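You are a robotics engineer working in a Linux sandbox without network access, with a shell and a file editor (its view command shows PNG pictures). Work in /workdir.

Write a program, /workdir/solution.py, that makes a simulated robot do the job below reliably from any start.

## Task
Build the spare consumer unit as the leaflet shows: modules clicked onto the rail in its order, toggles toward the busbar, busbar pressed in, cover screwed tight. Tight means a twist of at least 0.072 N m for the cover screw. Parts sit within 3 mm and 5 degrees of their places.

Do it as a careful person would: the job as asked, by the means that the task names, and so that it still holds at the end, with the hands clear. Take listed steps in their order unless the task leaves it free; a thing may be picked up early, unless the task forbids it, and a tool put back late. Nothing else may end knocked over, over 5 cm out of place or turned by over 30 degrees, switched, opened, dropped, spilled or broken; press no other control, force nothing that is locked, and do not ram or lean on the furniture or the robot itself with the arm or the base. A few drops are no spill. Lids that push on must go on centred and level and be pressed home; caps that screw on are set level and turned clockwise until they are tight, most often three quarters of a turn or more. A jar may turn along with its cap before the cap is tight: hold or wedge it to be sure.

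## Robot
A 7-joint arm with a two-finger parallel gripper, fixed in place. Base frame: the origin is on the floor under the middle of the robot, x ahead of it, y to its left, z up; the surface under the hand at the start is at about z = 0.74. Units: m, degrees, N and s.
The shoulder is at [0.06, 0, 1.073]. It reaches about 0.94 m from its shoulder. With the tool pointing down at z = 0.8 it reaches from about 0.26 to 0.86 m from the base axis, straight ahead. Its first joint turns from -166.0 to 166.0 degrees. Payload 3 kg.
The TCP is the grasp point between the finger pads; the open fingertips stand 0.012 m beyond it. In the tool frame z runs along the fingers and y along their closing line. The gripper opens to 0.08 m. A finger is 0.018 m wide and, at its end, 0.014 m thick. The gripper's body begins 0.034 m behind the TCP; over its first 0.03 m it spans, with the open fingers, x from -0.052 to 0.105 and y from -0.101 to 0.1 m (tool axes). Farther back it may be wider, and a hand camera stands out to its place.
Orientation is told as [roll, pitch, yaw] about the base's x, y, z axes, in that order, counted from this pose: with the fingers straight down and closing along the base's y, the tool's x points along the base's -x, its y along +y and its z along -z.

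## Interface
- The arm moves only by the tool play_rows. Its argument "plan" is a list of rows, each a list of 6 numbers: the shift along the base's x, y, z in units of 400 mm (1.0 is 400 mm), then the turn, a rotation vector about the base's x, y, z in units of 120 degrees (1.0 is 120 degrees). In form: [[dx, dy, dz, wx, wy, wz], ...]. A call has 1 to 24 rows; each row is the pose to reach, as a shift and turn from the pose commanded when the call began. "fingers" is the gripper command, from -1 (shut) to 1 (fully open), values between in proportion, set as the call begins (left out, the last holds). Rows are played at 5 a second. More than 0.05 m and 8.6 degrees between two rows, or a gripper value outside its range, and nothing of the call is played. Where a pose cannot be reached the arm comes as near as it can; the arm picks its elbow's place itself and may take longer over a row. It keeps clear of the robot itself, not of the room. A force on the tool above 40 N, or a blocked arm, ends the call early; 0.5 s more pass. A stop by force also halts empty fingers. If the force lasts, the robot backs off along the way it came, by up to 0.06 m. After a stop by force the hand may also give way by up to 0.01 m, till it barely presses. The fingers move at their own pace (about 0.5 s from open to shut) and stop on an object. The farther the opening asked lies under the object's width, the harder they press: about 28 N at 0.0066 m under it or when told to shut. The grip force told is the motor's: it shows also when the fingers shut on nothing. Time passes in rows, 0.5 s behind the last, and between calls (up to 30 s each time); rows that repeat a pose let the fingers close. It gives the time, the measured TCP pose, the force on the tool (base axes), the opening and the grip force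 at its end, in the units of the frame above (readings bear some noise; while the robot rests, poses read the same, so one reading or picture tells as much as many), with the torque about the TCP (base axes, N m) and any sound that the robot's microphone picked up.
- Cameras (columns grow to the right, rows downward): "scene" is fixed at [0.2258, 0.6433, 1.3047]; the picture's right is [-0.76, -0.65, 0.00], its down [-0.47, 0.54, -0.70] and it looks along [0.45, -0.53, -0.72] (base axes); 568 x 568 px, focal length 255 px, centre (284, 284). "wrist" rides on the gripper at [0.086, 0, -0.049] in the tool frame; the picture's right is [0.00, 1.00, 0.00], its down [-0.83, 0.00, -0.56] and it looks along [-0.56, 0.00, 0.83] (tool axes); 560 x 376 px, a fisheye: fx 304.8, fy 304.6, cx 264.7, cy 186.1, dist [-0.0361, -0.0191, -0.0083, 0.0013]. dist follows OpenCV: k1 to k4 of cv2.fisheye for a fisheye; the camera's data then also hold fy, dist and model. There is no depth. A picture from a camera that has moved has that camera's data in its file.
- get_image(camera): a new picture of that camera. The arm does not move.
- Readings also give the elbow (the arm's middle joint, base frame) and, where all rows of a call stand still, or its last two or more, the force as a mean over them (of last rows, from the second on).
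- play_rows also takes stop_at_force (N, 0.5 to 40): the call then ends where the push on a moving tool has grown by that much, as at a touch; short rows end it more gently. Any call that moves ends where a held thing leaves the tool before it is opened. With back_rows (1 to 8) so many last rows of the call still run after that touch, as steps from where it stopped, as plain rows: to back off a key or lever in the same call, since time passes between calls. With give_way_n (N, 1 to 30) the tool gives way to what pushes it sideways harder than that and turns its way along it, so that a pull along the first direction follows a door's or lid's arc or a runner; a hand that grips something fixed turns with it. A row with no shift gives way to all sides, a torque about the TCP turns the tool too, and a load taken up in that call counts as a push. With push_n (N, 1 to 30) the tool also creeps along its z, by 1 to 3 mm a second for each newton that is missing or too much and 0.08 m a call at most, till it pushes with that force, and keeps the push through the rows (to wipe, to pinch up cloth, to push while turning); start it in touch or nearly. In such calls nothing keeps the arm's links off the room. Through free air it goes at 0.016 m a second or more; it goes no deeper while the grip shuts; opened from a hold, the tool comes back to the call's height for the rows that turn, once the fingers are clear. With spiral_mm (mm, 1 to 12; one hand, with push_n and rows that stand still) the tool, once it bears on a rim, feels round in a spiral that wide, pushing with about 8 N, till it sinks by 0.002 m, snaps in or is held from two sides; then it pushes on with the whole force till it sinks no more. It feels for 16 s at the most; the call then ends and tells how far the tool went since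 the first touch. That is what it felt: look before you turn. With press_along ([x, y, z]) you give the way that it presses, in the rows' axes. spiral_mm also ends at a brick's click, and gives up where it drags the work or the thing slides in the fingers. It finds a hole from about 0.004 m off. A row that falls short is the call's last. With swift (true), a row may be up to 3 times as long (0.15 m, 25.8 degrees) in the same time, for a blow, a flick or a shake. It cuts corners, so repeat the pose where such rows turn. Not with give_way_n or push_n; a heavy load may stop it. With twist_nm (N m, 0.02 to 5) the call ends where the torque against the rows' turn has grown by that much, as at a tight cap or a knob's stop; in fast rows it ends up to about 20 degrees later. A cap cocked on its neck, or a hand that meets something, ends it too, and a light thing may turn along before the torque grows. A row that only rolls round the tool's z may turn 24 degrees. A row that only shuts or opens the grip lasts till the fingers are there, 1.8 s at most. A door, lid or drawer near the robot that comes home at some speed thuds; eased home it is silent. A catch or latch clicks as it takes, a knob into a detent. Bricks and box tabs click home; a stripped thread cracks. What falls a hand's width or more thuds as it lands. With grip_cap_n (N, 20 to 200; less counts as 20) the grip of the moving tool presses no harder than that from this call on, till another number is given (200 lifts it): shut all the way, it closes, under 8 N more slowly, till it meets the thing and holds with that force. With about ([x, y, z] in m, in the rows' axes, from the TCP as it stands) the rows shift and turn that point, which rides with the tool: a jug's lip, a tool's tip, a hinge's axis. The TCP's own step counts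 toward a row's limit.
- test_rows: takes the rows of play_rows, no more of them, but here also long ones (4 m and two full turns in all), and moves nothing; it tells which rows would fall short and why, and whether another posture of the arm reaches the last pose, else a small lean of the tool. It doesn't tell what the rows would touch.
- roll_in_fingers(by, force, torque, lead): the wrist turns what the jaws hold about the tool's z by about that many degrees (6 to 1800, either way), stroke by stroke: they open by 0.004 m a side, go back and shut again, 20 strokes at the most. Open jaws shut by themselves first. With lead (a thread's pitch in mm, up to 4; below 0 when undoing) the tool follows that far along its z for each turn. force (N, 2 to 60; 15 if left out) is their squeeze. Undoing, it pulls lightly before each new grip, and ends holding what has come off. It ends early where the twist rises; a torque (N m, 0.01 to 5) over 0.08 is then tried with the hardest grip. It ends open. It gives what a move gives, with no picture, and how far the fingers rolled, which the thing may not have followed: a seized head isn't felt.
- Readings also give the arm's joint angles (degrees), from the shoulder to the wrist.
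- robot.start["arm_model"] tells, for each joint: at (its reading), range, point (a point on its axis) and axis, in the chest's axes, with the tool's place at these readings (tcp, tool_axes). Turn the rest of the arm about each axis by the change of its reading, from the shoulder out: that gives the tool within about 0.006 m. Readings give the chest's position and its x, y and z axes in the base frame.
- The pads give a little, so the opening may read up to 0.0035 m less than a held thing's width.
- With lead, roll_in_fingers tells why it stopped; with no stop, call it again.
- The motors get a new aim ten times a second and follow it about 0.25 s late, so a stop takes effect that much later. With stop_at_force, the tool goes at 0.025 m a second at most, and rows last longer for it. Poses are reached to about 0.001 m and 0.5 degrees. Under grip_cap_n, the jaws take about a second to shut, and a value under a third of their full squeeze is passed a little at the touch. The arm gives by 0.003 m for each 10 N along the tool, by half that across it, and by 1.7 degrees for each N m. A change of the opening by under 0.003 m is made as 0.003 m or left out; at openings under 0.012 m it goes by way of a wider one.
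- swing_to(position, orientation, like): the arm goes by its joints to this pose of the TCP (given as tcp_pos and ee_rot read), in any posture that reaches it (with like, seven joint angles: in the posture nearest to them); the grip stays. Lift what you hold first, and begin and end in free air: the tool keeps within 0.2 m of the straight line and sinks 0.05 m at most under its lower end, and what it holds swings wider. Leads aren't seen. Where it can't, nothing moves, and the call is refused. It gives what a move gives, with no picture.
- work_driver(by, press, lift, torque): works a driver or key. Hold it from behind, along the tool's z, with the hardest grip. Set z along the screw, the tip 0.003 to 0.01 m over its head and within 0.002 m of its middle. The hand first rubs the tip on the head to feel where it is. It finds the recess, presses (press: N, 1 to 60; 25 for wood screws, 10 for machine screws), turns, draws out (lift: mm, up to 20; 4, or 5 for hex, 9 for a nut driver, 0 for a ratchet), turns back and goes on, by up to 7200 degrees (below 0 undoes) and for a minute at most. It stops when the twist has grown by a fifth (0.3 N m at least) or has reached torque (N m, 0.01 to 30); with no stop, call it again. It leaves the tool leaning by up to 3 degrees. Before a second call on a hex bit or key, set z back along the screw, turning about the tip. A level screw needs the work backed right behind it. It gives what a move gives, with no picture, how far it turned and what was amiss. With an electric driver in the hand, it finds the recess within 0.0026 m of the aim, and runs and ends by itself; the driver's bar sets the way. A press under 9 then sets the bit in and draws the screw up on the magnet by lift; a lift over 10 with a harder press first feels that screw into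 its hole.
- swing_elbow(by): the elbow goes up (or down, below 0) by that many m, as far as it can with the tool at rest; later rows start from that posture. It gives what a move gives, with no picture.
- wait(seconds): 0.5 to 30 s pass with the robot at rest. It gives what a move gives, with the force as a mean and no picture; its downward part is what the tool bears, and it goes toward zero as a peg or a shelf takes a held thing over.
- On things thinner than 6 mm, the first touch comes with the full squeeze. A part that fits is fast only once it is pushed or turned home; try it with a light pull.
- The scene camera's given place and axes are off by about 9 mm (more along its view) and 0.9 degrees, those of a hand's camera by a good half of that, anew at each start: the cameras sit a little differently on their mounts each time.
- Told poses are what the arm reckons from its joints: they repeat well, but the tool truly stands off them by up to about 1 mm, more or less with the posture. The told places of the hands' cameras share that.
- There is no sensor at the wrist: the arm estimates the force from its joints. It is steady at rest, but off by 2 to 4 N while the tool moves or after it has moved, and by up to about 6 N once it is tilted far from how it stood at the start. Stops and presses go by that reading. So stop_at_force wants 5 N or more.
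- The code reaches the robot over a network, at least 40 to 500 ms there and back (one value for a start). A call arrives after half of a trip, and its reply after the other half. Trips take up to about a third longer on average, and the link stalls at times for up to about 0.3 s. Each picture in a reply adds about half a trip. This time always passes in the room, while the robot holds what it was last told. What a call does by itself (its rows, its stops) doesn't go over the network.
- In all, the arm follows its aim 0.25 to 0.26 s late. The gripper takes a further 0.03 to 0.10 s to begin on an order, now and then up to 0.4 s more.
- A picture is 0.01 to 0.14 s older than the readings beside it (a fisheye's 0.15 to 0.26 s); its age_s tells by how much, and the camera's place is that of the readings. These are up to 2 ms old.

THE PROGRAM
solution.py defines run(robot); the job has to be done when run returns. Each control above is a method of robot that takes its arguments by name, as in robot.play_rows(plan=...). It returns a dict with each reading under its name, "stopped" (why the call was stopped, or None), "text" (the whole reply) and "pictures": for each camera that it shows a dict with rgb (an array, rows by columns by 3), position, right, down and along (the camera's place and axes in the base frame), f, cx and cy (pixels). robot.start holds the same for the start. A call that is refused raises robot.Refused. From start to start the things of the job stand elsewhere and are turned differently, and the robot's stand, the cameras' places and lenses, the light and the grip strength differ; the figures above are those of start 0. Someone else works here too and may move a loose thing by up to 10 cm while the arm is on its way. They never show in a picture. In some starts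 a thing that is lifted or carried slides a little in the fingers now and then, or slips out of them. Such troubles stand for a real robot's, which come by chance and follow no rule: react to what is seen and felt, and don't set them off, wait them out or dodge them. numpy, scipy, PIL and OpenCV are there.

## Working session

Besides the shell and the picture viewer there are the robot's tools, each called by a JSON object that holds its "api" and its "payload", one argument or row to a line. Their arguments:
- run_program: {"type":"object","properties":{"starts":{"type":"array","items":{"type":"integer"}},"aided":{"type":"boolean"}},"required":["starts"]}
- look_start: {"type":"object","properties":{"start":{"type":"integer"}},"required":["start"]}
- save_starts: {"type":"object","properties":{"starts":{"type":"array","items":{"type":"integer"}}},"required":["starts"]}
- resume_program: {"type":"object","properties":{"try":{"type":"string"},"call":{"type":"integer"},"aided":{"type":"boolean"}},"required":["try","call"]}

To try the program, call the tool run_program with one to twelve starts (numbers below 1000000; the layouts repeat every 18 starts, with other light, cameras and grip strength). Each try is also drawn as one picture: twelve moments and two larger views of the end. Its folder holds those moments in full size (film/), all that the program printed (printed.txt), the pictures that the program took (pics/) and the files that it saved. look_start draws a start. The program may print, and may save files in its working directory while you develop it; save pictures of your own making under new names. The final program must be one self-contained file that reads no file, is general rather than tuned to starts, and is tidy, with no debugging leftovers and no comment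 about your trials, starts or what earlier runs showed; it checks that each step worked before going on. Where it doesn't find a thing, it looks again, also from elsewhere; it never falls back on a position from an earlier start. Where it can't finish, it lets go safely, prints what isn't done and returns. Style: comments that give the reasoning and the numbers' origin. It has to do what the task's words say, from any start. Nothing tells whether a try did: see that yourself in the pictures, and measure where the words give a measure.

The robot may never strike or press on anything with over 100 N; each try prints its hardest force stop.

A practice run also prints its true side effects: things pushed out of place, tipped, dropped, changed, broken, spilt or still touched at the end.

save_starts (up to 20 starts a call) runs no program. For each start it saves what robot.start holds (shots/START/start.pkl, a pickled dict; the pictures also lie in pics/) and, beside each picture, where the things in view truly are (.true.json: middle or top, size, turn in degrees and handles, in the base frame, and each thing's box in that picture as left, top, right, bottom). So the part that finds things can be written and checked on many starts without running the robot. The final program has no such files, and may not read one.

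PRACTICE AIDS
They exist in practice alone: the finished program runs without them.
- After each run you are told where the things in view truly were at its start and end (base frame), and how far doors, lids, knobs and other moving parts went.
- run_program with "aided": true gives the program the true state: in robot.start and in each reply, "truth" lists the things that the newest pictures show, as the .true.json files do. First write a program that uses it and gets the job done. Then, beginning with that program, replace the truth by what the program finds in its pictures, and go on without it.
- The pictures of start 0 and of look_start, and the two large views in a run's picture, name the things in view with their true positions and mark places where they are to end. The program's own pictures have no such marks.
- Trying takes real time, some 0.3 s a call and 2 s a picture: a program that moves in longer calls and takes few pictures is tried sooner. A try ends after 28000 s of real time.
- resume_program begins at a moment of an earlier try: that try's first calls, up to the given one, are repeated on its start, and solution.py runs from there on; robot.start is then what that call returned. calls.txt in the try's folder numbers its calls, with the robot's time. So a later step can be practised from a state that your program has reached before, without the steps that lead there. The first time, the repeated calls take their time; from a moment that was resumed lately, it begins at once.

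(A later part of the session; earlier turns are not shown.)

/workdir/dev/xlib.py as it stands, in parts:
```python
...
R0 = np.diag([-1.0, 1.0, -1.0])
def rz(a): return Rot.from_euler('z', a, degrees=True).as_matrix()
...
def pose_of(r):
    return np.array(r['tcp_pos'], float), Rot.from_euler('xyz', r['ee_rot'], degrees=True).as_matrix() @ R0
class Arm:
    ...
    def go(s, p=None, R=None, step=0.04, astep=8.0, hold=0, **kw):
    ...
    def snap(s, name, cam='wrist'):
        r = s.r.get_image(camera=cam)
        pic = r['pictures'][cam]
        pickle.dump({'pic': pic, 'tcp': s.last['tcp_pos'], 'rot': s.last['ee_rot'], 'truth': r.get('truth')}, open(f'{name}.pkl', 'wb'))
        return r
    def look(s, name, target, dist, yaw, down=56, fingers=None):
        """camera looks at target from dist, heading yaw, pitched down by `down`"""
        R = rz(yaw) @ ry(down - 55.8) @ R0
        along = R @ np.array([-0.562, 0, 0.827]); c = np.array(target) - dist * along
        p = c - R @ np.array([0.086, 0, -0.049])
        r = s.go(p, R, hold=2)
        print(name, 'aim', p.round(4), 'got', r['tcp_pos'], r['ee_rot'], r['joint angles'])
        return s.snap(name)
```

{"api": "run_program", "payload": {
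  "starts": [0],
  "aided": true
}}

```text
start 0: the program ran to its end; ended at 51 s after 35 calls; force stops 0; side effects: none; picture: runs/002_start0/film.png
truly, at the start (base frame, m): front cover middle [0.608, -0.038, 0.778], turned -90.0 degrees; main switch middle [0.613, 0.51, 0.79], turned -90.0 degrees; safety switch middle [0.639, 0.589, 0.77], turned 49.0 degrees; forty amp breaker middle [0.483, 0.545, 0.79], turned -90.0 degrees; thirty-two amp breaker middle [0.613, 0.44, 0.79], turned -90.0 degrees; sixteen amp breaker middle [0.483, 0.635, 0.79], turned -90.0 degrees; sixteen amp breaker middle [0.483, 0.445, 0.79], turned -90.0 degrees; six amp breaker middle [0.483, 0.495, 0.79], turned -90.0 degrees; six amp breaker middle [0.613, 0.64, 0.79], turned -90.0 degrees; blank module middle [0.483, 0.59, 0.786], turned -90.0 degrees; busbar middle [0.449, 0.183, 0.756], turned -6.0 degrees; cover screw middle [0.495, 0.212, 0.756], turned -102.0 degrees; cover screw middle [0.446, -0.074, 0.756], turned 173.0 degrees; cross screwdriver middle [0.483, -0.045, 0.767], turned -90.0 degrees; consumer unit board middle [0.548, 0.25, 0.754], turned -90.0 degrees; consumer unit base middle [0.598, 0.25, 0.787], turned -90.0 degrees
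truly, at the end (base frame, m): front cover middle [0.608, -0.038, 0.778], turned -90.0 degrees; main switch middle [0.613, 0.51, 0.79], turned -90.0 degrees; safety switch middle [0.639, 0.589, 0.77], turned 49.0 degrees; forty amp breaker middle [0.483, 0.545, 0.79], turned -90.0 degrees; thirty-two amp breaker middle [0.613, 0.44, 0.79], turned -90.0 degrees; sixteen amp breaker middle [0.483, 0.635, 0.79], turned -90.0 degrees; sixteen amp breaker middle [0.483, 0.445, 0.79], turned -90.0 degrees; six amp breaker middle [0.483, 0.495, 0.79], turned -90.0 degrees; six amp breaker middle [0.613, 0.64, 0.79], turned -90.0 degrees; blank module middle [0.483, 0.59, 0.786], turned -90.0 degrees; busbar middle [0.449, 0.183, 0.756], turned -6.0 degrees; cover screw middle [0.495, 0.212, 0.756], turned -102.0 degrees; cover screw middle [0.446, -0.074, 0.756], turned 173.0 degrees; cross screwdriver middle [0.483, -0.045, 0.767], turned -90.0 degrees; consumer unit base middle [0.598, 0.25, 0.787], turned -90.0 degrees; consumer unit board middle [0.548, 0.25, 0.754], turned -90.0 degrees
truly, parts that move: bench leaf turns from 0 (shut) to 90 (open) degrees: -0 at the start, -0 to -0 on the way, -0 at the end
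s: [7.4, -12.1, 3.1, 142.7, 0.7, 49.4, 9.9]
elbow: [0.0741, 0.006, 1.399]
joints allow a turn about the tool's z of: [110.0, -220.0]
chest position: [0.0001, 0.0001, 1.0732]
chest axes: [[1.0, 0.0, -0.0001], [0.0, 1.0, 0.0], [0.0001, 0.0, 1.0]]
['stopped', 'text', 'clock', 'tcp_pos', 'ee_rot', 'force', 'ft_torque', 'gripper_width', 'finger_force', 'joint angles', 'elbow', "joints allow a turn about the tool's z of", 'chest position', 'chest axes', 'truth', 'pictures'] []
taken
['stopped', 'text', 'taken', 'truth', 'pictures']
leaf0 aim [0.6111 0.25   1.0555] got [0.611, 0.2501, 1.0551] [0.0, -20.6, -0.1] [12.7, 3.0, 13.0, 123.2, -16.1, 36.2, 37.2]
leaf1 aim [0.7893 0.37   1.0123] got [0.7894, 0.3701, 1.012] [-0.1, -10.8, 0.1] [22.3, 54.7, 12.2, 46.3, -16.0, 70.7, 32.6]
leaf2 aim [0.7893 0.25   1.0123] got [0.7893, 0.2503, 1.0123] [-0.1, -10.8, 0.1] [10.9, 39.1, 12.4, 73.5, -13.5, 58.5, 25.9]
leaf3 aim [0.7893 0.13   1.0123] got [0.7896, 0.1296, 1.0122] [-0.1, -10.8, 0.1] [1.2, 32.2, 11.7, 84.9, -10.3, 53.2, 15.9]
leaf4 aim [0.7243 0.37   0.9323] got [0.7246, 0.3705, 0.9328] [-0.1, -10.8, 0.1] [20.2, 42.3, 13.1, 80.1, -18.4, 50.2, 40.0]
leaf5 aim [0.7243 0.25   0.9323] got [0.7244, 0.25, 0.9324] [-0.1, -10.8, 0.1] [10.1, 32.6, 12.7, 96.7, -15.9, 42.2, 31.2]
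leaf6 aim [0.7243 0.13   0.9323] got [0.7242, 0.1301, 0.9324] [-0.1, -10.8, 0.1] [0.1, 27.0, 12.2, 106.1, -12.4, 37.5, 19.5]
base0 aim [0.613  0.25   0.9262] got [0.6127, 0.2494, 0.9268] [0.2, 24.0, 0.3] [6.2, 33.6, 18.8, 91.9, -0.8, 78.0, 24.0]
base1 aim [0.5948 0.19   0.8701] got [0.5949, 0.19, 0.8702] [0.0, 9.1, 0.0] [3.3, 24.5, 16.1, 116.5, -4.9, 48.6, 22.1]
base2 aim [0.5948 0.31   0.8701] got [0.5948, 0.3102, 0.8697] [0.0, 9.1, 0.0] [13.0, 32.0, 17.7, 104.9, -6.2, 52.6, 32.9]
mod0 aim [0.5504 0.54   0.9469] got [0.5501, 0.5405, 0.9468] [-0.1, 19.2, 0.2] [32.1, 54.5, 22.6, 54.9, -4.2, 86.2, 48.4]
mod1 aim [0.4804 0.4674 0.8733] got [0.4799, 0.4673, 0.873] [-0.2, 0.2, 45.1] [23.4, 31.6, 26.4, 109.1, -19.9, 44.0, 15.8]
mod2 aim [0.6276 0.5686 0.872 ] got [0.618, 0.5631, 0.8721] [0.0, 4.0, 31.0] [39.8, 74.8, 18.8, 27.5, -17.2, 82.9, 17.4]
bus0 aim [0.4698 0.21   0.8555] got [0.4609, 0.2035, 0.8551] [0.1, 13.8, 0.9] [16.0, 11.7, 9.3, 138.2, 5.7, 42.9, 19.7]
scr0 aim [ 0.4598 -0.03    0.8555] got [0.4508, -0.0363, 0.8552] [0.1, 13.8, 0.9] [-0.2, 4.6, -4.7, 148.2, -1.3, 41.0, -4.7]
cov0 aim [ 0.611  -0.038   0.9193] got [0.6017, -0.0437, 0.9189] [0.1, 13.9, 0.9] [-0.4, 17.7, -4.1, 116.5, 0.1, 59.7, -5.4]
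```

```bash
cd /workdir; ls runs/002_start0 runs/002_start0/pics; cat runs/002_start0/calls.txt | head -20; head -20 runs/002_start0/printed.txt; cat > dev/vw.py <<'EOF'
import pickle, sys, cv2, numpy as np
def load(p): return pickle.load(open(p,'rb'))
def mosaic(ims, cols, out):
    h=max(i.shape[0] for i in ims); w=max(i.shape[1] for i in ims)
    ims=[cv2.copyMakeBorder(i,0,h-i.shape[0],0,w-i.shape[1],cv2.BORDER_CONSTANT) for i in ims]
    while len(ims)%cols: ims.append(np.zeros_like(ims[0]))
    cv2.imwrite(out,np.vstack([np.hstack(ims[k:k+cols]) for k in range(0,len(ims),cols)])[:,:,::-1])
if __name__=='__main__':
    d,out,s,cols=sys.argv[1:5]
    ims=[]
    for n in sys.argv[5:]:
        im=load(f'{d}/{n}.pkl')['pic']['rgb'][::-1,::-1]
        ims.append(cv2.resize(im,None,fx=float(s),fy=float(s),interpolation=cv2.INTER_CUBIC))
    mosaic(ims,int(cols),out)
EOF
python3 dev/vw.py runs/002_start0 /tmp/a.png 2.5 1 leaf0; python3 dev/vw.py runs/002_start0 /tmp/b.png 1.7 2 leaf1 leaf3 leaf4 leaf6
```

```text
runs/002_start0:
base0.pkl
base1.pkl
base2.pkl
bus0.pkl
calls.txt
cov0.pkl
film
film.png
leaf0.pkl
leaf1.pkl
leaf2.pkl
leaf3.pkl
leaf4.pkl
leaf5.pkl
leaf6.pkl
mod0.pkl
mod1.pkl
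mod2.pkl
pics
printed.txt
scr0.pkl
solution.py

runs/002_start0/pics:
000_scene.json
000_scene.png
000_wrist.json
000_wrist.png
002_wrist.json
002_wrist.png
004_wrist.json
004_wrist.png
007_wrist.json
007_wrist.png
009_wrist.json
009_wrist.png
011_wrist.json
011_wrist.png
014_wrist.json
014_wrist.png
017_wrist.json
017_wrist.png
019_wrist.json
019_wrist.png
022_wrist.json
022_wrist.png
024_wrist.json
024_wrist.png
027_wrist.json
027_wrist.png
029_wrist.json
029_wrist.png
032_wrist.json
032_wrist.png
034_wrist.json
034_wrist.png
038_wrist.json
038_wrist.png
041_wrist.json
041_wrist.png
043_wrist.json
043_wrist.png
1 0.9 s play_rows
2 1.3 s get_image
3 4.0 s play_rows
4 4.4 s get_image
5 7.2 s play_rows
6 7.5 s get_image
7 9.6 s play_rows
8 9.9 s get_image
9 12.0 s play_rows
10 12.4 s get_image
11 15.4 s play_rows
12 15.8 s get_image
13 17.9 s play_rows
14 18.3 s get_image
15 20.4 s play_rows
16 20.8 s get_image
17 23.2 s play_rows
18 23.6 s get_image
19 25.7 s play_rows
20 26.2 s get_image
clock: 0.9
tcp_pos: [0.5001, 0.0816, 1.005]
ee_rot: [-0.1, 0.0, 0.0]
force: [0.7, -4.0, 0.9]
ft_torque: [0.29, 0.03, 0.07]
gripper_width: 0.0799
finger_force: 0.0
joint angles: [7.4, -12.1, 3.1, 142.7, 0.7, 49.4, 9.9]
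elbow: [0.0741, 0.006, 1.399]
joints allow a turn about the tool's z of: [110.0, -220.0]
chest position: [0.0001, 0.0001, 1.0732]
chest axes: [[1.0, 0.0, -0.0001], [0.0, 1.0, 0.0], [0.0001, 0.0, 1.0]]
['stopped', 'text', 'clock', 'tcp_pos', 'ee_rot', 'force', 'ft_torque', 'gripper_width', 'finger_force', 'joint angles', 'elbow', "joints allow a turn about the tool's z of", 'chest position', 'chest axes', 'truth', 'pictures'] []
taken
['stopped', 'text', 'taken', 'truth', 'pictures']
leaf0 aim [0.6111 0.25   1.0555] got [0.611, 0.2501, 1.0551] [0.0, -20.6, -0.1] [12.7, 3.0, 13.0, 123.2, -16.1, 36.2, 37.2]
leaf1 aim [0.7893 0.37   1.0123] got [0.7894, 0.3701, 1.012] [-0.1, -10.8, 0.1] [22.3, 54.7, 12.2, 46.3, -16.0, 70.7, 32.6]
leaf2 aim [0.7893 0.25   1.0123] got [0.7893, 0.2503, 1.0123] [-0.1, -10.8, 0.1] [10.9, 39.1, 12.4, 73.5, -13.5, 58.5, 25.9]
leaf3 aim [0.7893 0.13   1.0123] got [0.7896, 0.1296, 1.0122] [-0.1, -10.8, 0.1] [1.2, 32.2, 11.7, 84.9, -10.3, 53.2, 15.9]
leaf4 aim [0.7243 0.37   0.9323] got [0.7246, 0.3705, 0.9328] [-0.1, -10.8, 0.1] [20.2, 42.3, 13.1, 80.1, -18.4, 50.2, 40.0]
```

View /tmp/a.png

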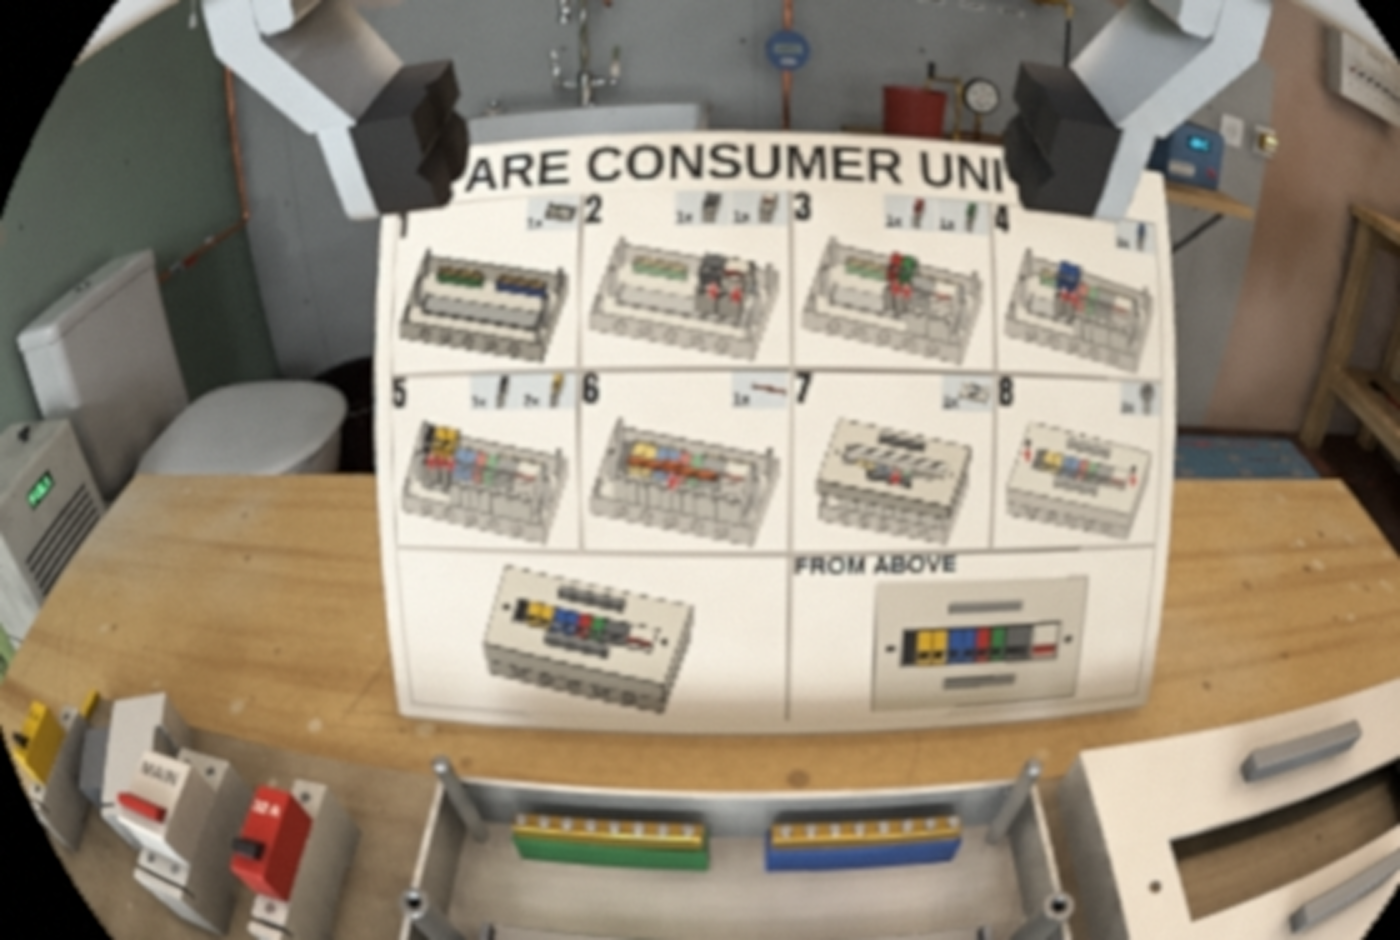

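View /tmp/b.png

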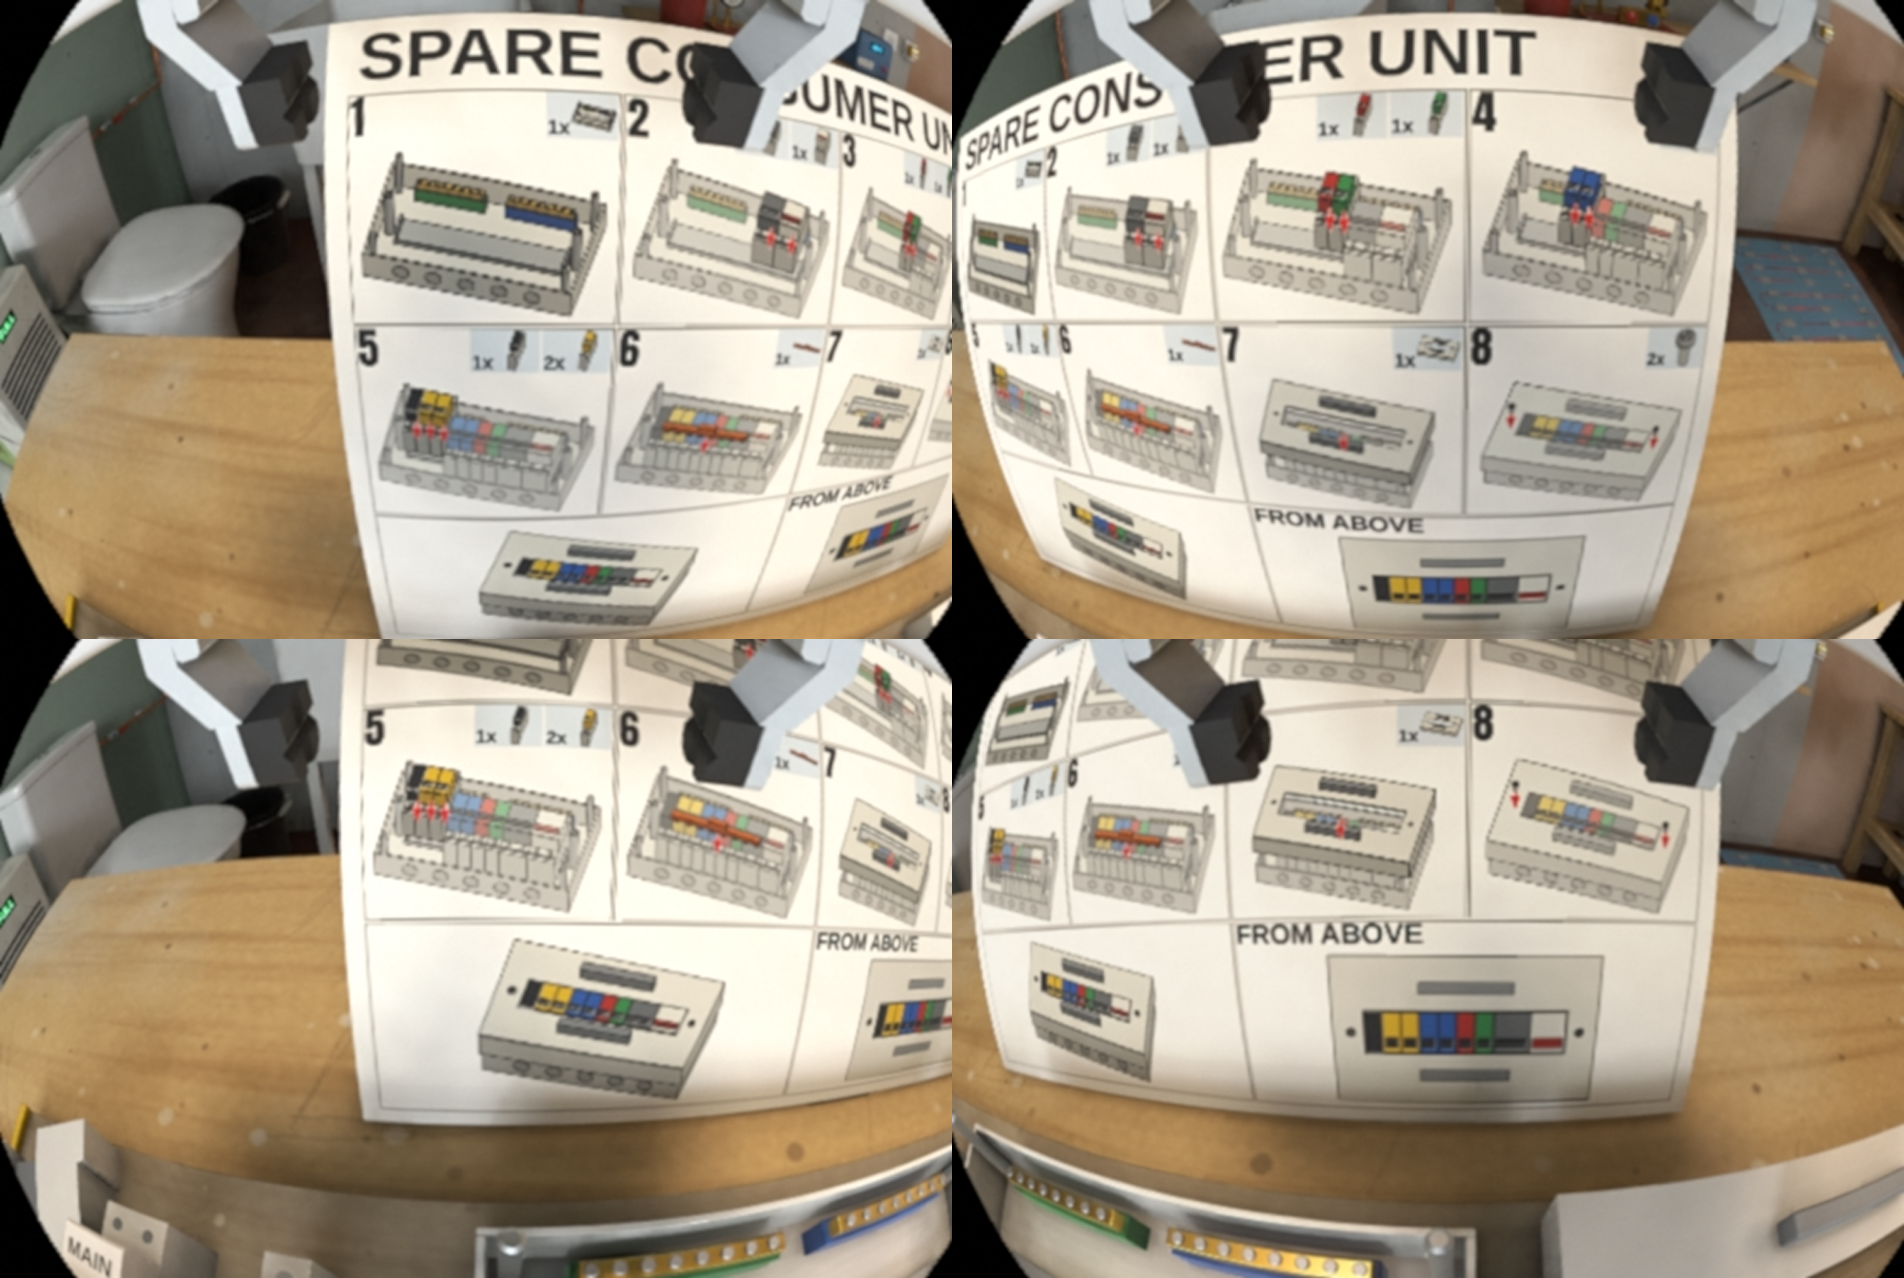

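```bash
cd /workdir; python3 dev/vw.py runs/002_start0 /tmp/a.png 1.7 2 base0 base1 base2 mod0; python3 dev/vw.py runs/002_start0 /tmp/b.png 1.7 2 mod1 mod2 bus0 scr0
```

```text
(no output)
```

View /tmp/a.png

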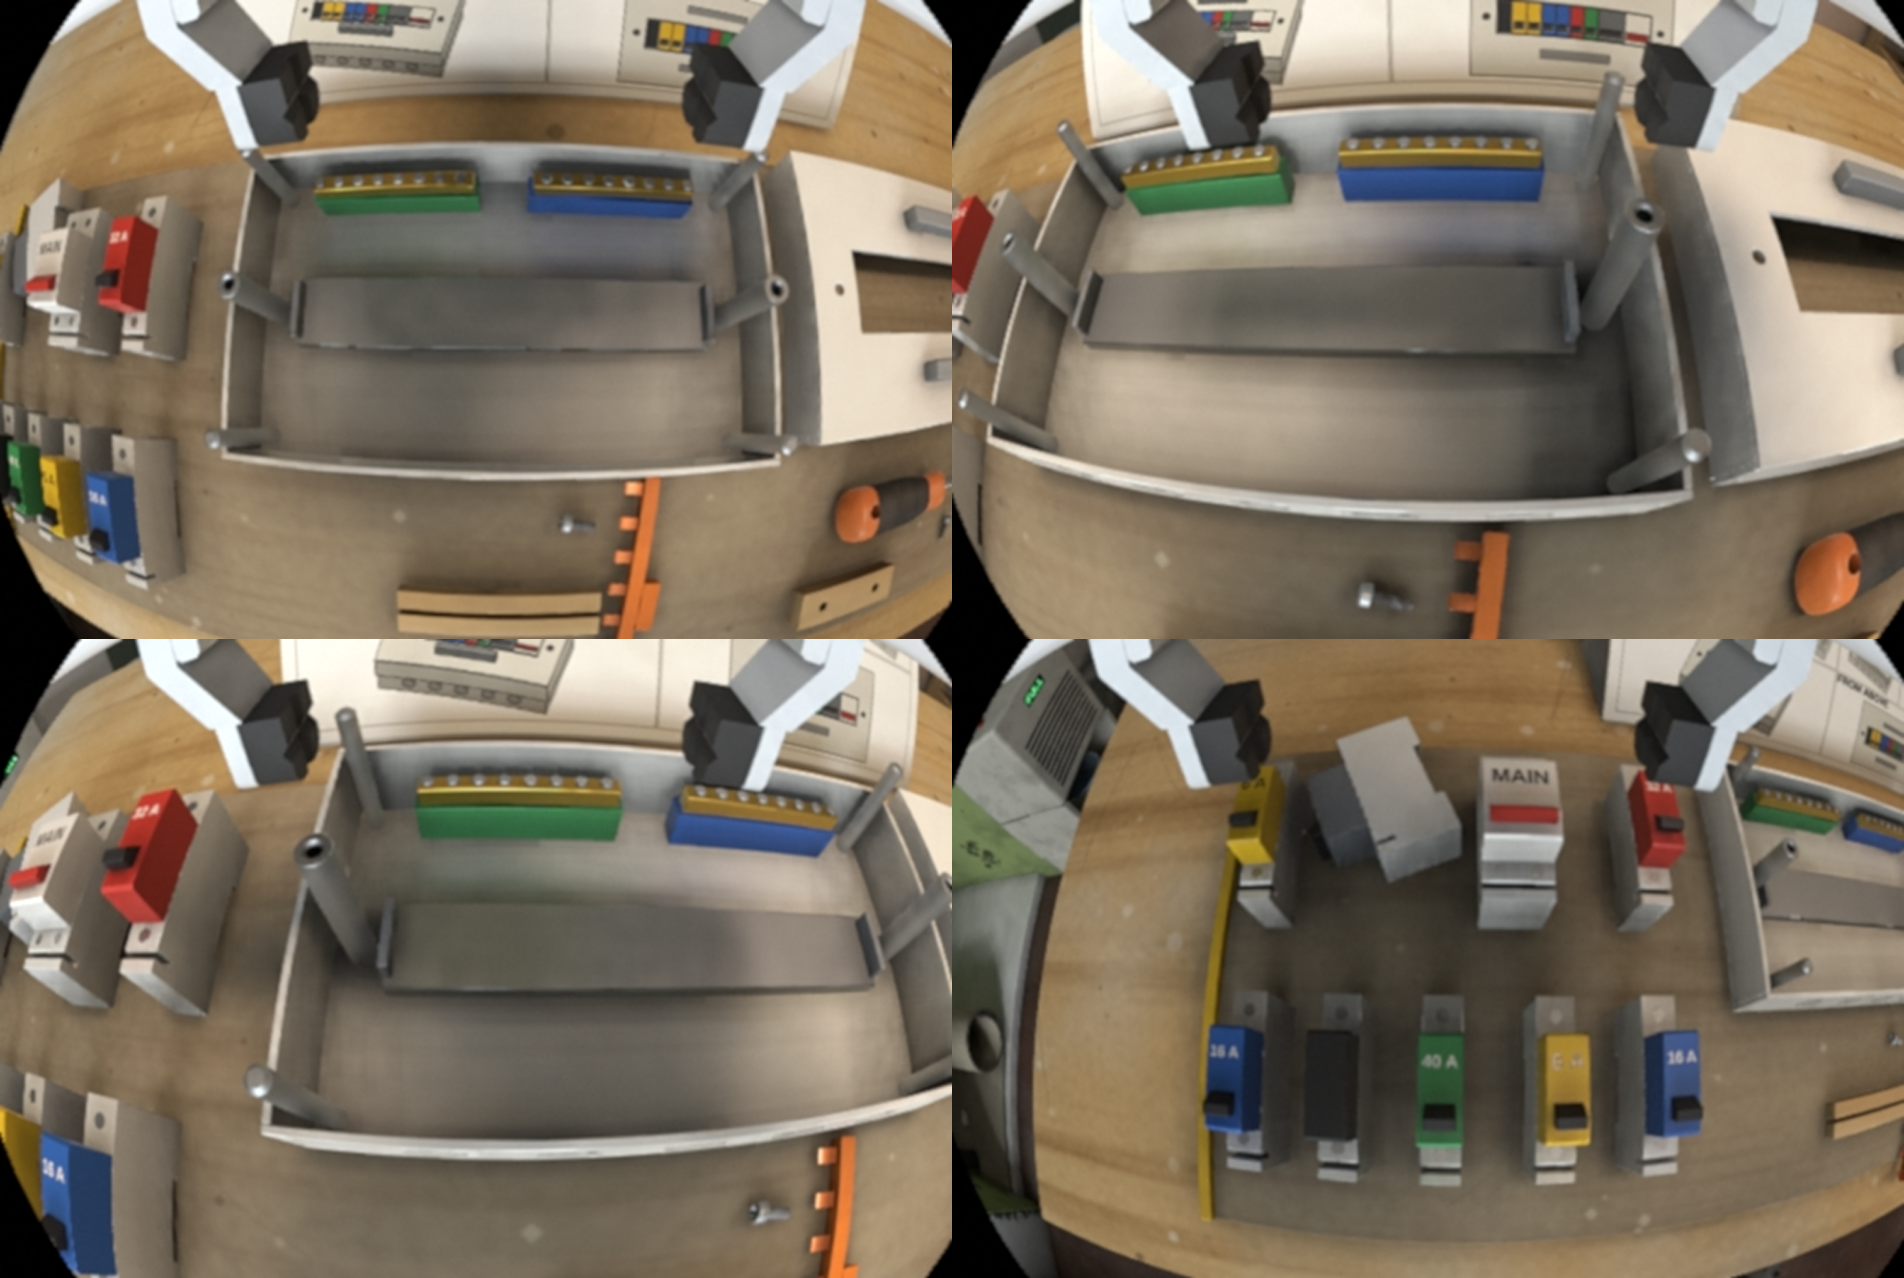

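View /tmp/b.png

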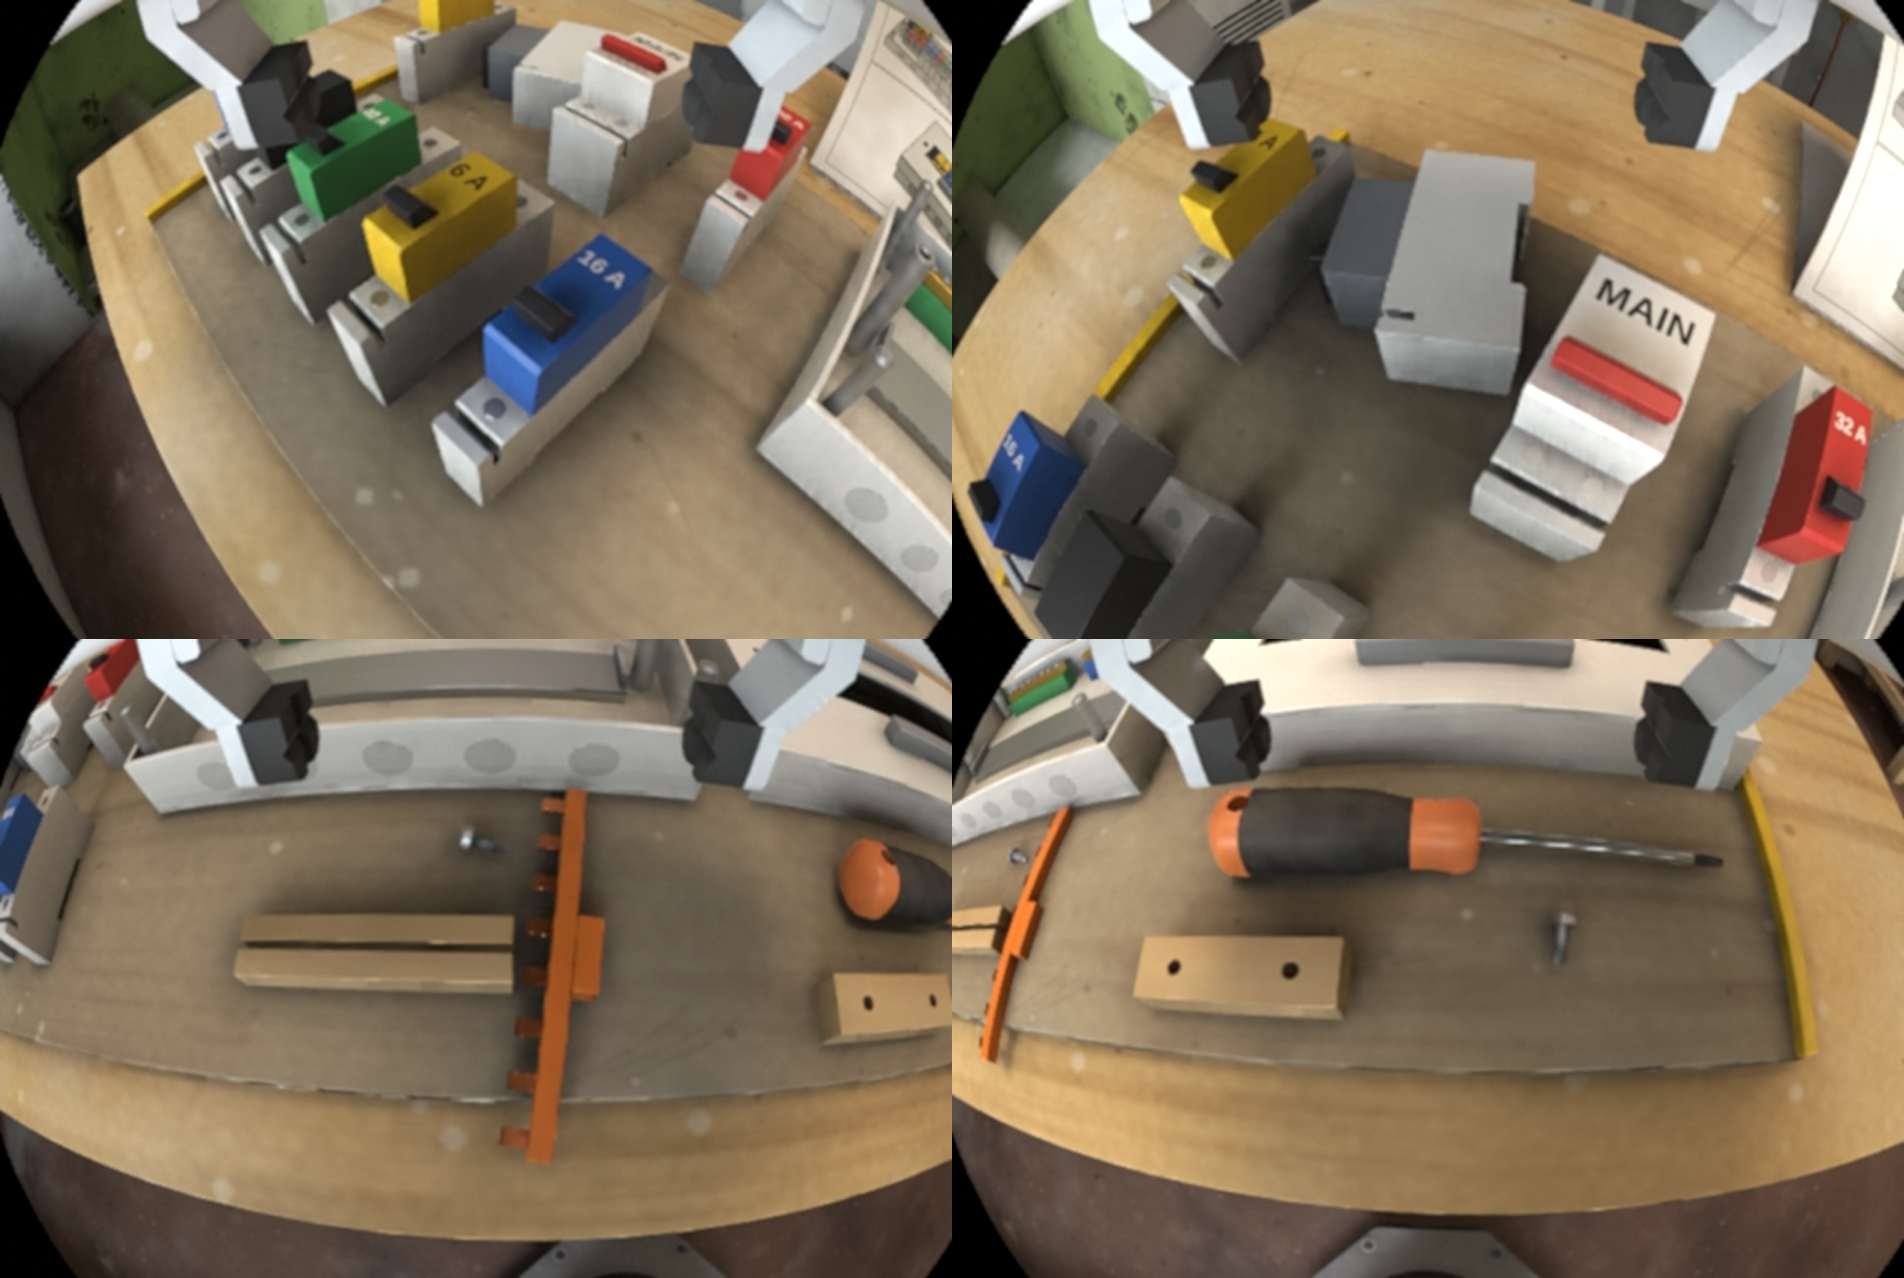

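View /workdir/runs/002_start0/film.png

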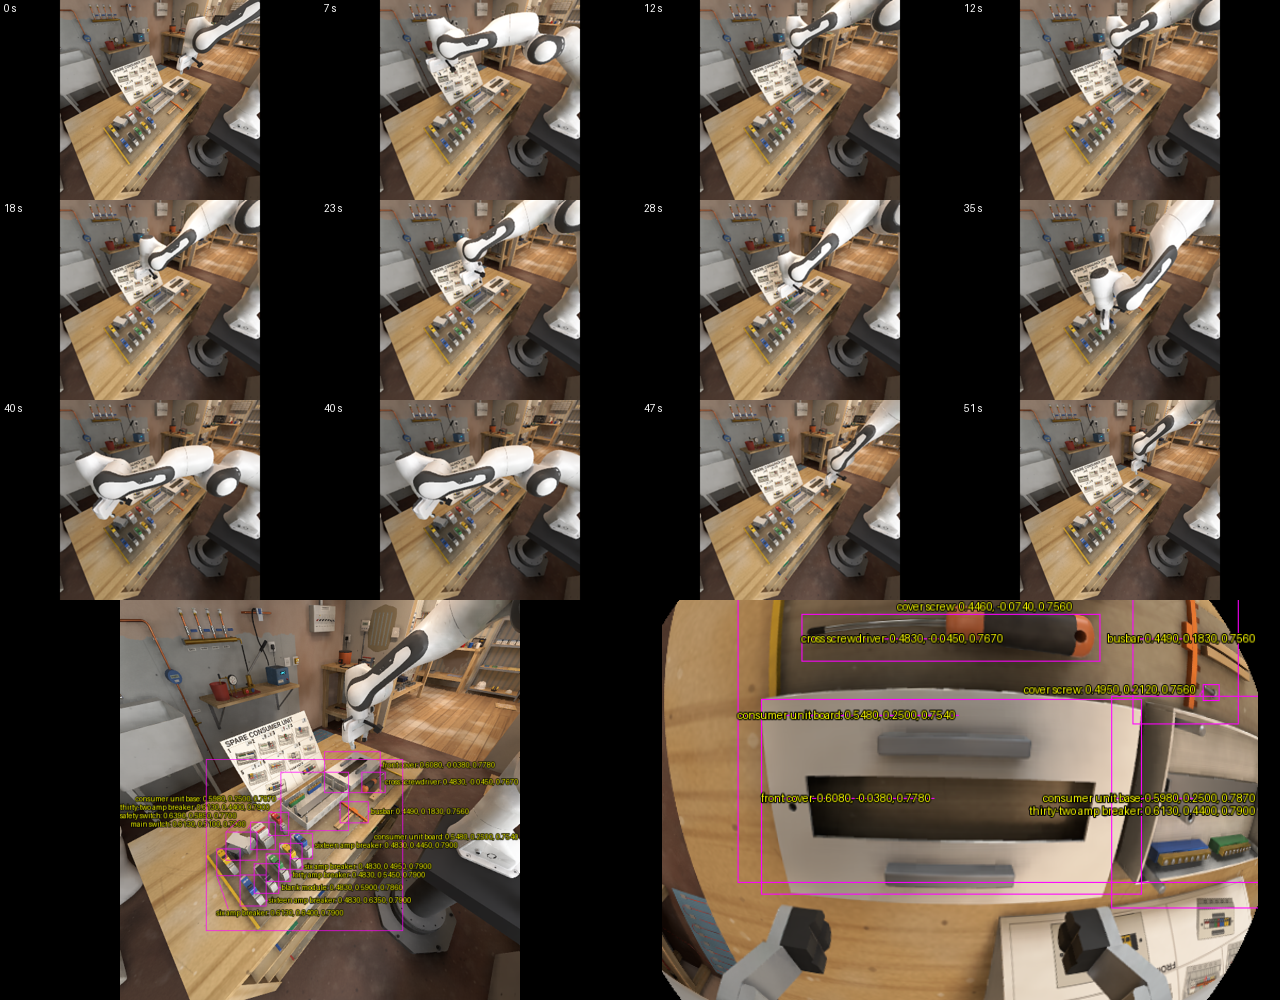

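```bash
cd /workdir && python3 - <<'EOF'
s=open('dev/xlib.py').read()
s=s.replace("""            k += m
""","""            k += m
            pm, Rm = pose_of(r)
            if np.linalg.norm(pm - s.p) > 0.004: print('SHORT', r['text'].split('clock')[0][:200]); s.p, s.R = pm, Rm; return r
""")
s=s.replace("'truth': r.get('truth')}","'truth': r.get('truth'), 'width': s.last['gripper_width'], 'q': s.last['joint angles']}")
s=s.replace("""        r = s.go(p, R, hold=2)
""","""        if s.safe:
            s.go([*s.p[:2], max(s.p[2], s.safe)]); s.go([*p[:2], max(p[2], s.safe)], R)
        r = s.go(p, R, hold=2)
""").replace("s.n = 0","s.n = 0; s.safe = None")
s=s.replace("print(name, 'aim'","if 0: print(name, 'aim'")
open('dev/xlib.py','w').write(s)
EOF
cat > dev/t2.py <<'EOF'
import time
def run(robot):
    a = Arm(robot)
    O = np.array([0.598, 0.20, 0.752])
    k = 0
    def L(tag, t, dist, yaw, down):
        nonlocal k
        a.look(f'{k:02d}_{tag}', O + t, dist, yaw, down); k += 1
    a.go([0.5, 0.2, 1.0])
    a.safe = 0.92
    for yaw, down, dist in [(0, 85, .27), (0, 60, .27), (0, 45, .25), (45, 70, .26), (90, 56, .26), (90, 80, .25), (0, 70, .2), (-45, 70, .26), (-90, 56, .26), (-90, 80, .25), (-135, 75, .27), (-180, 85, .27), (-90, 70, .2)]:
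        L('base', [0, 0, 0.02], dist, yaw, down)
    for yaw, down, dist, t in [(-90, 60, .2, [-.115, .22, .04]), (-45, 60, .2, [-.115, .25, .04]), (0, 85, .2, [-.115, .27, .04]), (0, 50, .18, [-.115, .27, .04]), (50, 50, .18, [-.115, .22, .04]), (100, 45, .17, [-.115, .195, .04]),
                               (20, 70, .19, [.015, .30, .04]), (60, 55, .19, [.05, .27, .02]), (0, 60, .2, [.07, .25, .02]), (-40, 75, .2, [.07, .25, .02])]:
        L('mod', t, dist, yaw, down)
    for yaw, down, dist in [(0, 85, .17), (50, 60, .17), (-50, 60, .17), (-120, 70, .18)]:
        L('bus', [-.159, .107, .005], dist, yaw, down)
    for yaw, down, dist in [(0, 85, .15), (70, 60, .14), (-70, 60, .14)]:
        L('scr', [-.178, 0, .005], dist, yaw, down)
    for yaw, down, dist in [(0, 85, .18), (70, 60, .16), (-70, 60, .16), (-150, 70, .19)]:
        L('hold', [-.15, -.26, .01], dist, yaw, down)
    for yaw, down, dist in [(0, 85, .25), (0, 50, .25), (80, 60, .25), (-80, 60, .25)]:
        L('cov', [.01, -.288, .04], dist, yaw, down)
    a.safe = None
    a.go([0.55, 0.2, 1.0], R0)
    for i, (x, y, z) in enumerate([(0.775, 0.255, 0.84), (0.775, 0.145, 0.84)]):
        a.look(f'leaf{i}', [x + .01, y - 0.0, z + .01], 0.135, 0, 45)
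    a.go([0.55, 0.2, 1.0], R0)
    for f in (1, 0.2, -0.5, -1):
        a.go(hold=5, fingers=f); a.snap(f'fing{f}'); print(f, a.last['gripper_width'], a.last['finger_force'])
    a.go([0.42, 0.40, 1.13], rz(-40) @ R0, fingers=1, hold=2); a.snap('hand0', 'scene')
    a.go([0.42, 0.40, 1.13], rz(50) @ R0, fingers=1, hold=2); a.snap('hand1', 'scene')
    a.go([0.50, 0.40, 1.08], rz(90) @ R0, fingers=1, hold=2); a.snap('hand2', 'scene')
    a.go([0.50, 0.40, 1.08], rz(0) @ R0, fingers=1, hold=2); a.snap('hand3', 'scene')
    a.go([0.50, 0.40, 1.08], rz(-90) @ R0, fingers=1, hold=2); a.snap('hand4', 'scene')
    print(robot.test_rows(plan=[[1, 0, 0, 0, 0, 0], [2, 0, 0, 0, 0, 0]]))
EOF
cat dev/xlib.py dev/t2.py > solution.py
```

```text
(no output)
```

{"api": "run_program", "payload": {
  "starts": [10],
  "aided": true
}}

```text
start 10: the program ran to its end; ended at 220 s after 178 calls; force stops 0; side effects: none; picture: runs/003_start10/film.png
truly, at the start (base frame, m): front cover middle [0.608, -0.088, 0.778], turned -90.0 degrees; main switch middle [0.692, 0.45, 0.77], turned -8.0 degrees; safety switch middle [0.613, 0.53, 0.79], turned -90.0 degrees; forty amp breaker middle [0.483, 0.495, 0.79], turned -90.0 degrees; thirty-two amp breaker middle [0.613, 0.39, 0.79], turned -90.0 degrees; sixteen amp breaker middle [0.483, 0.585, 0.79], turned -90.0 degrees; sixteen amp breaker middle [0.483, 0.395, 0.79], turned -90.0 degrees; six amp breaker middle [0.483, 0.445, 0.79], turned -90.0 degrees; six amp breaker middle [0.613, 0.59, 0.79], turned -90.0 degrees; blank module middle [0.483, 0.54, 0.786], turned -90.0 degrees; busbar middle [0.439, 0.307, 0.756], turned -62.0 degrees; cover screw middle [0.42, 0.199, 0.756], turned 148.0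 degrees; cover screw middle [0.428, -0.033, 0.763], turned -90.0 degrees; cross screwdriver middle [0.483, -0.095, 0.767], turned -90.0 degrees; consumer unit board middle [0.548, 0.2, 0.754], turned -90.0 degrees; consumer unit base middle [0.598, 0.2, 0.787], turned -90.0 degrees
truly, at the end (base frame, m): front cover middle [0.608, -0.088, 0.778], turned -90.0 degrees; main switch middle [0.692, 0.45, 0.77], turned -8.0 degrees; safety switch middle [0.613, 0.53, 0.79], turned -90.0 degrees; forty amp breaker middle [0.483, 0.495, 0.79], turned -90.0 degrees; thirty-two amp breaker middle [0.613, 0.39, 0.79], turned -90.0 degrees; sixteen amp breaker middle [0.483, 0.585, 0.79], turned -90.0 degrees; sixteen amp breaker middle [0.483, 0.395, 0.79], turned -90.0 degrees; six amp breaker middle [0.483, 0.445, 0.79], turned -90.0 degrees; six amp breaker middle [0.613, 0.59, 0.79], turned -90.0 degrees; blank module middle [0.483, 0.54, 0.786], turned -90.0 degrees; busbar middle [0.439, 0.307, 0.756], turned -62.0 degrees; consumer unit base middle [0.598, 0.2, 0.787], turned -90.0 degrees; consumer unit board middle [0.548, 0.2, 0.754], turned -90.0 degrees
 short: row 1, 2 (row 1: the arm is stretched; short by 0.175 m and 0.0 degrees; no clear posture reaches the last pose from here)', 'would fall short': 'row 1, 2 (row 1: the arm is stretched; short by 0.175 m and 0.0 degrees; no clear posture reaches the last pose from here)', 'truth': [{'name': 'front cover', 'centre': [0.608, -0.088, 0.778], 'size': [0.263, 0.157, 0.052], 'yaw': -90.0, 'tilt': 0, 'foot_top_z': [0.752, 0.804]}, {'name': 'main switch', 'centre': [0.692, 0.45, 0.77], 'size': [0.036, 0.084, 0.076], 'yaw': -8.0, 'tilt': 90, 'foot_top_z': [0.752, 0.787]}, {'name': 'safety switch', 'centre': [0.613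, 0.53, 0.79], 'size': [0.036, 0.084, 0.076], 'yaw': -90.0, 'tilt': 0, 'foot_top_z': [0.752, 0.828]}, {'name': 'forty amp breaker', 'centre': [0.483, 0.495, 0.79], 'size': [0.018, 0.084, 0.076], 'yaw': -90.0, 'tilt': 0, 'foot_top_z': [0.752, 0.828]}, {'name': 'thirty-two amp breaker', 'centre': [0.613, 0.39, 0.79], 'size': [0.018, 0.084, 0.076], 'yaw': -90.0, 'tilt': 0, 'foot_top_z': [0.752, 0.828]}, {'name': 'sixteen amp breaker', 'centre': [0.483, 0.585, 0.79], 'size': [0.018, 0.084, 0.076], 'yaw': -90.0, 'tilt': 0, 'foot_top_z': [0.752, 0.828]}, {'name': 'sixteen amp breaker', 'centre': [0.483, 0.395, 0.79], 'size': [0.018, 0.084, 0.076], 'yaw': -90.0, 'tilt': 0, 'foot_top_z': [0.752, 0.828]}, {'name': 'six amp breaker', 'centre': [0.483, 0.445, 0.79], 'size': [0.018, 0.084, 0.076], 'yaw': -90.0, 'tilt': 0, 'foot_top_z': [0.752, 0.828]}, {'name': 'six amp breaker', 'centre': [0.613, 0.59, 0.79], 'size': [0.018, 0.084, 0.076], 'yaw': -90.0, 'tilt': 0, 'foot_top_z': [0.752, 0.828]}, {'name': 'blank module', 'centre': [0.483, 0.54, 0.786], 'size': [0.018, 0.084, 0.068], 'yaw': -90.0, 'tilt': 0, 'foot_top_z': [0.752, 0.82]}, {'name': 'busbar', 'centre': [0.439, 0.307, 0.756], 'size': [0.14, 0.009, 0.026], 'yaw': -62.0, 'tilt': 90, 'foot_top_z': [0.752, 0.761]}, {'name': 'cover screw', 'centre': [0.42, 0.199, 0.756], 'size': [0.009, 0.009, 0.018], 'yaw': 148.0, 'tilt': 79, 'foot_top_z': [0.749, 0.762]}, {'name': 'cover screw', 'centre': [0.428, -0.033, 0.763], 'size': [0.009, 0.009, 0.018], 'yaw': -90.0, 'tilt': 0, 'foot_top_z': [0.754, 0.772]}, {'name': 'consumer unit base', 'centre': [0.598, 0.2, 0.787], 'size': [0.256, 0.15, 0.07], 'yaw': -90.0, 'tilt': 0, 'foot_top_z': [0.752, 0.821]}, {'name': 'consumer unit board', 'centre': [0.548, 0.2, 0.754], 'size': [0.86, 0.296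, 0.028], 'yaw': -90.0, 'tilt': 0, 'foot_top_z': [0.74, 0.768]}], 'pictures': {}}
```

```bash
cd /workdir; cut -c1-200 runs/003_start10/printed.txt; python3 - <<'EOF'
import sys; sys.path.insert(0,'dev')
from vw import *
ims=[]
for i in range(5):
    p=load(f'runs/003_start10/hand{i}.pkl'); pic=p['pic']; d=np.array(p['tcp'])+[0,0,0.08]-pic['position']
    z=d@pic['along']; u=int(pic['cx']+pic['f']*d@pic['right']/z); v=int(pic['cy']+pic['f']*d@pic['down']/z)
    im=cv2.copyMakeBorder(pic['rgb'],200,200,200,200,0)[v+200-110:v+200+110,u+200-110:u+200+110]
    ims.append(cv2.resize(im,(500,500),interpolation=cv2.INTER_CUBIC))
im=load('runs/003_start10/fing-0.5.pkl')['pic']['rgb'][250:376,150:400]; ims.append(cv2.resize(im,None,fx=2,fy=2,interpolation=cv2.INTER_CUBIC))
mosaic(ims,3,'/tmp/a.png')
EOF
python3 dev/vw.py runs/003_start10 /tmp/b.png 1.6 2 leaf0 leaf1 fing0.2 fing-1
```

```text
SHORT 
SHORT 
1 0.0801 0.0
0.2 0.0479 0.0
-0.5 0.0201 0.1
-1 0.0 25.4
{'stopped': None, 'text': 'would fall short: row 1, 2 (row 1: the arm is stretched; short by 0.175 m and 0.0 degrees; no clear posture reaches the last pose from here)', 'would fall short': 'row 1, 2 
```

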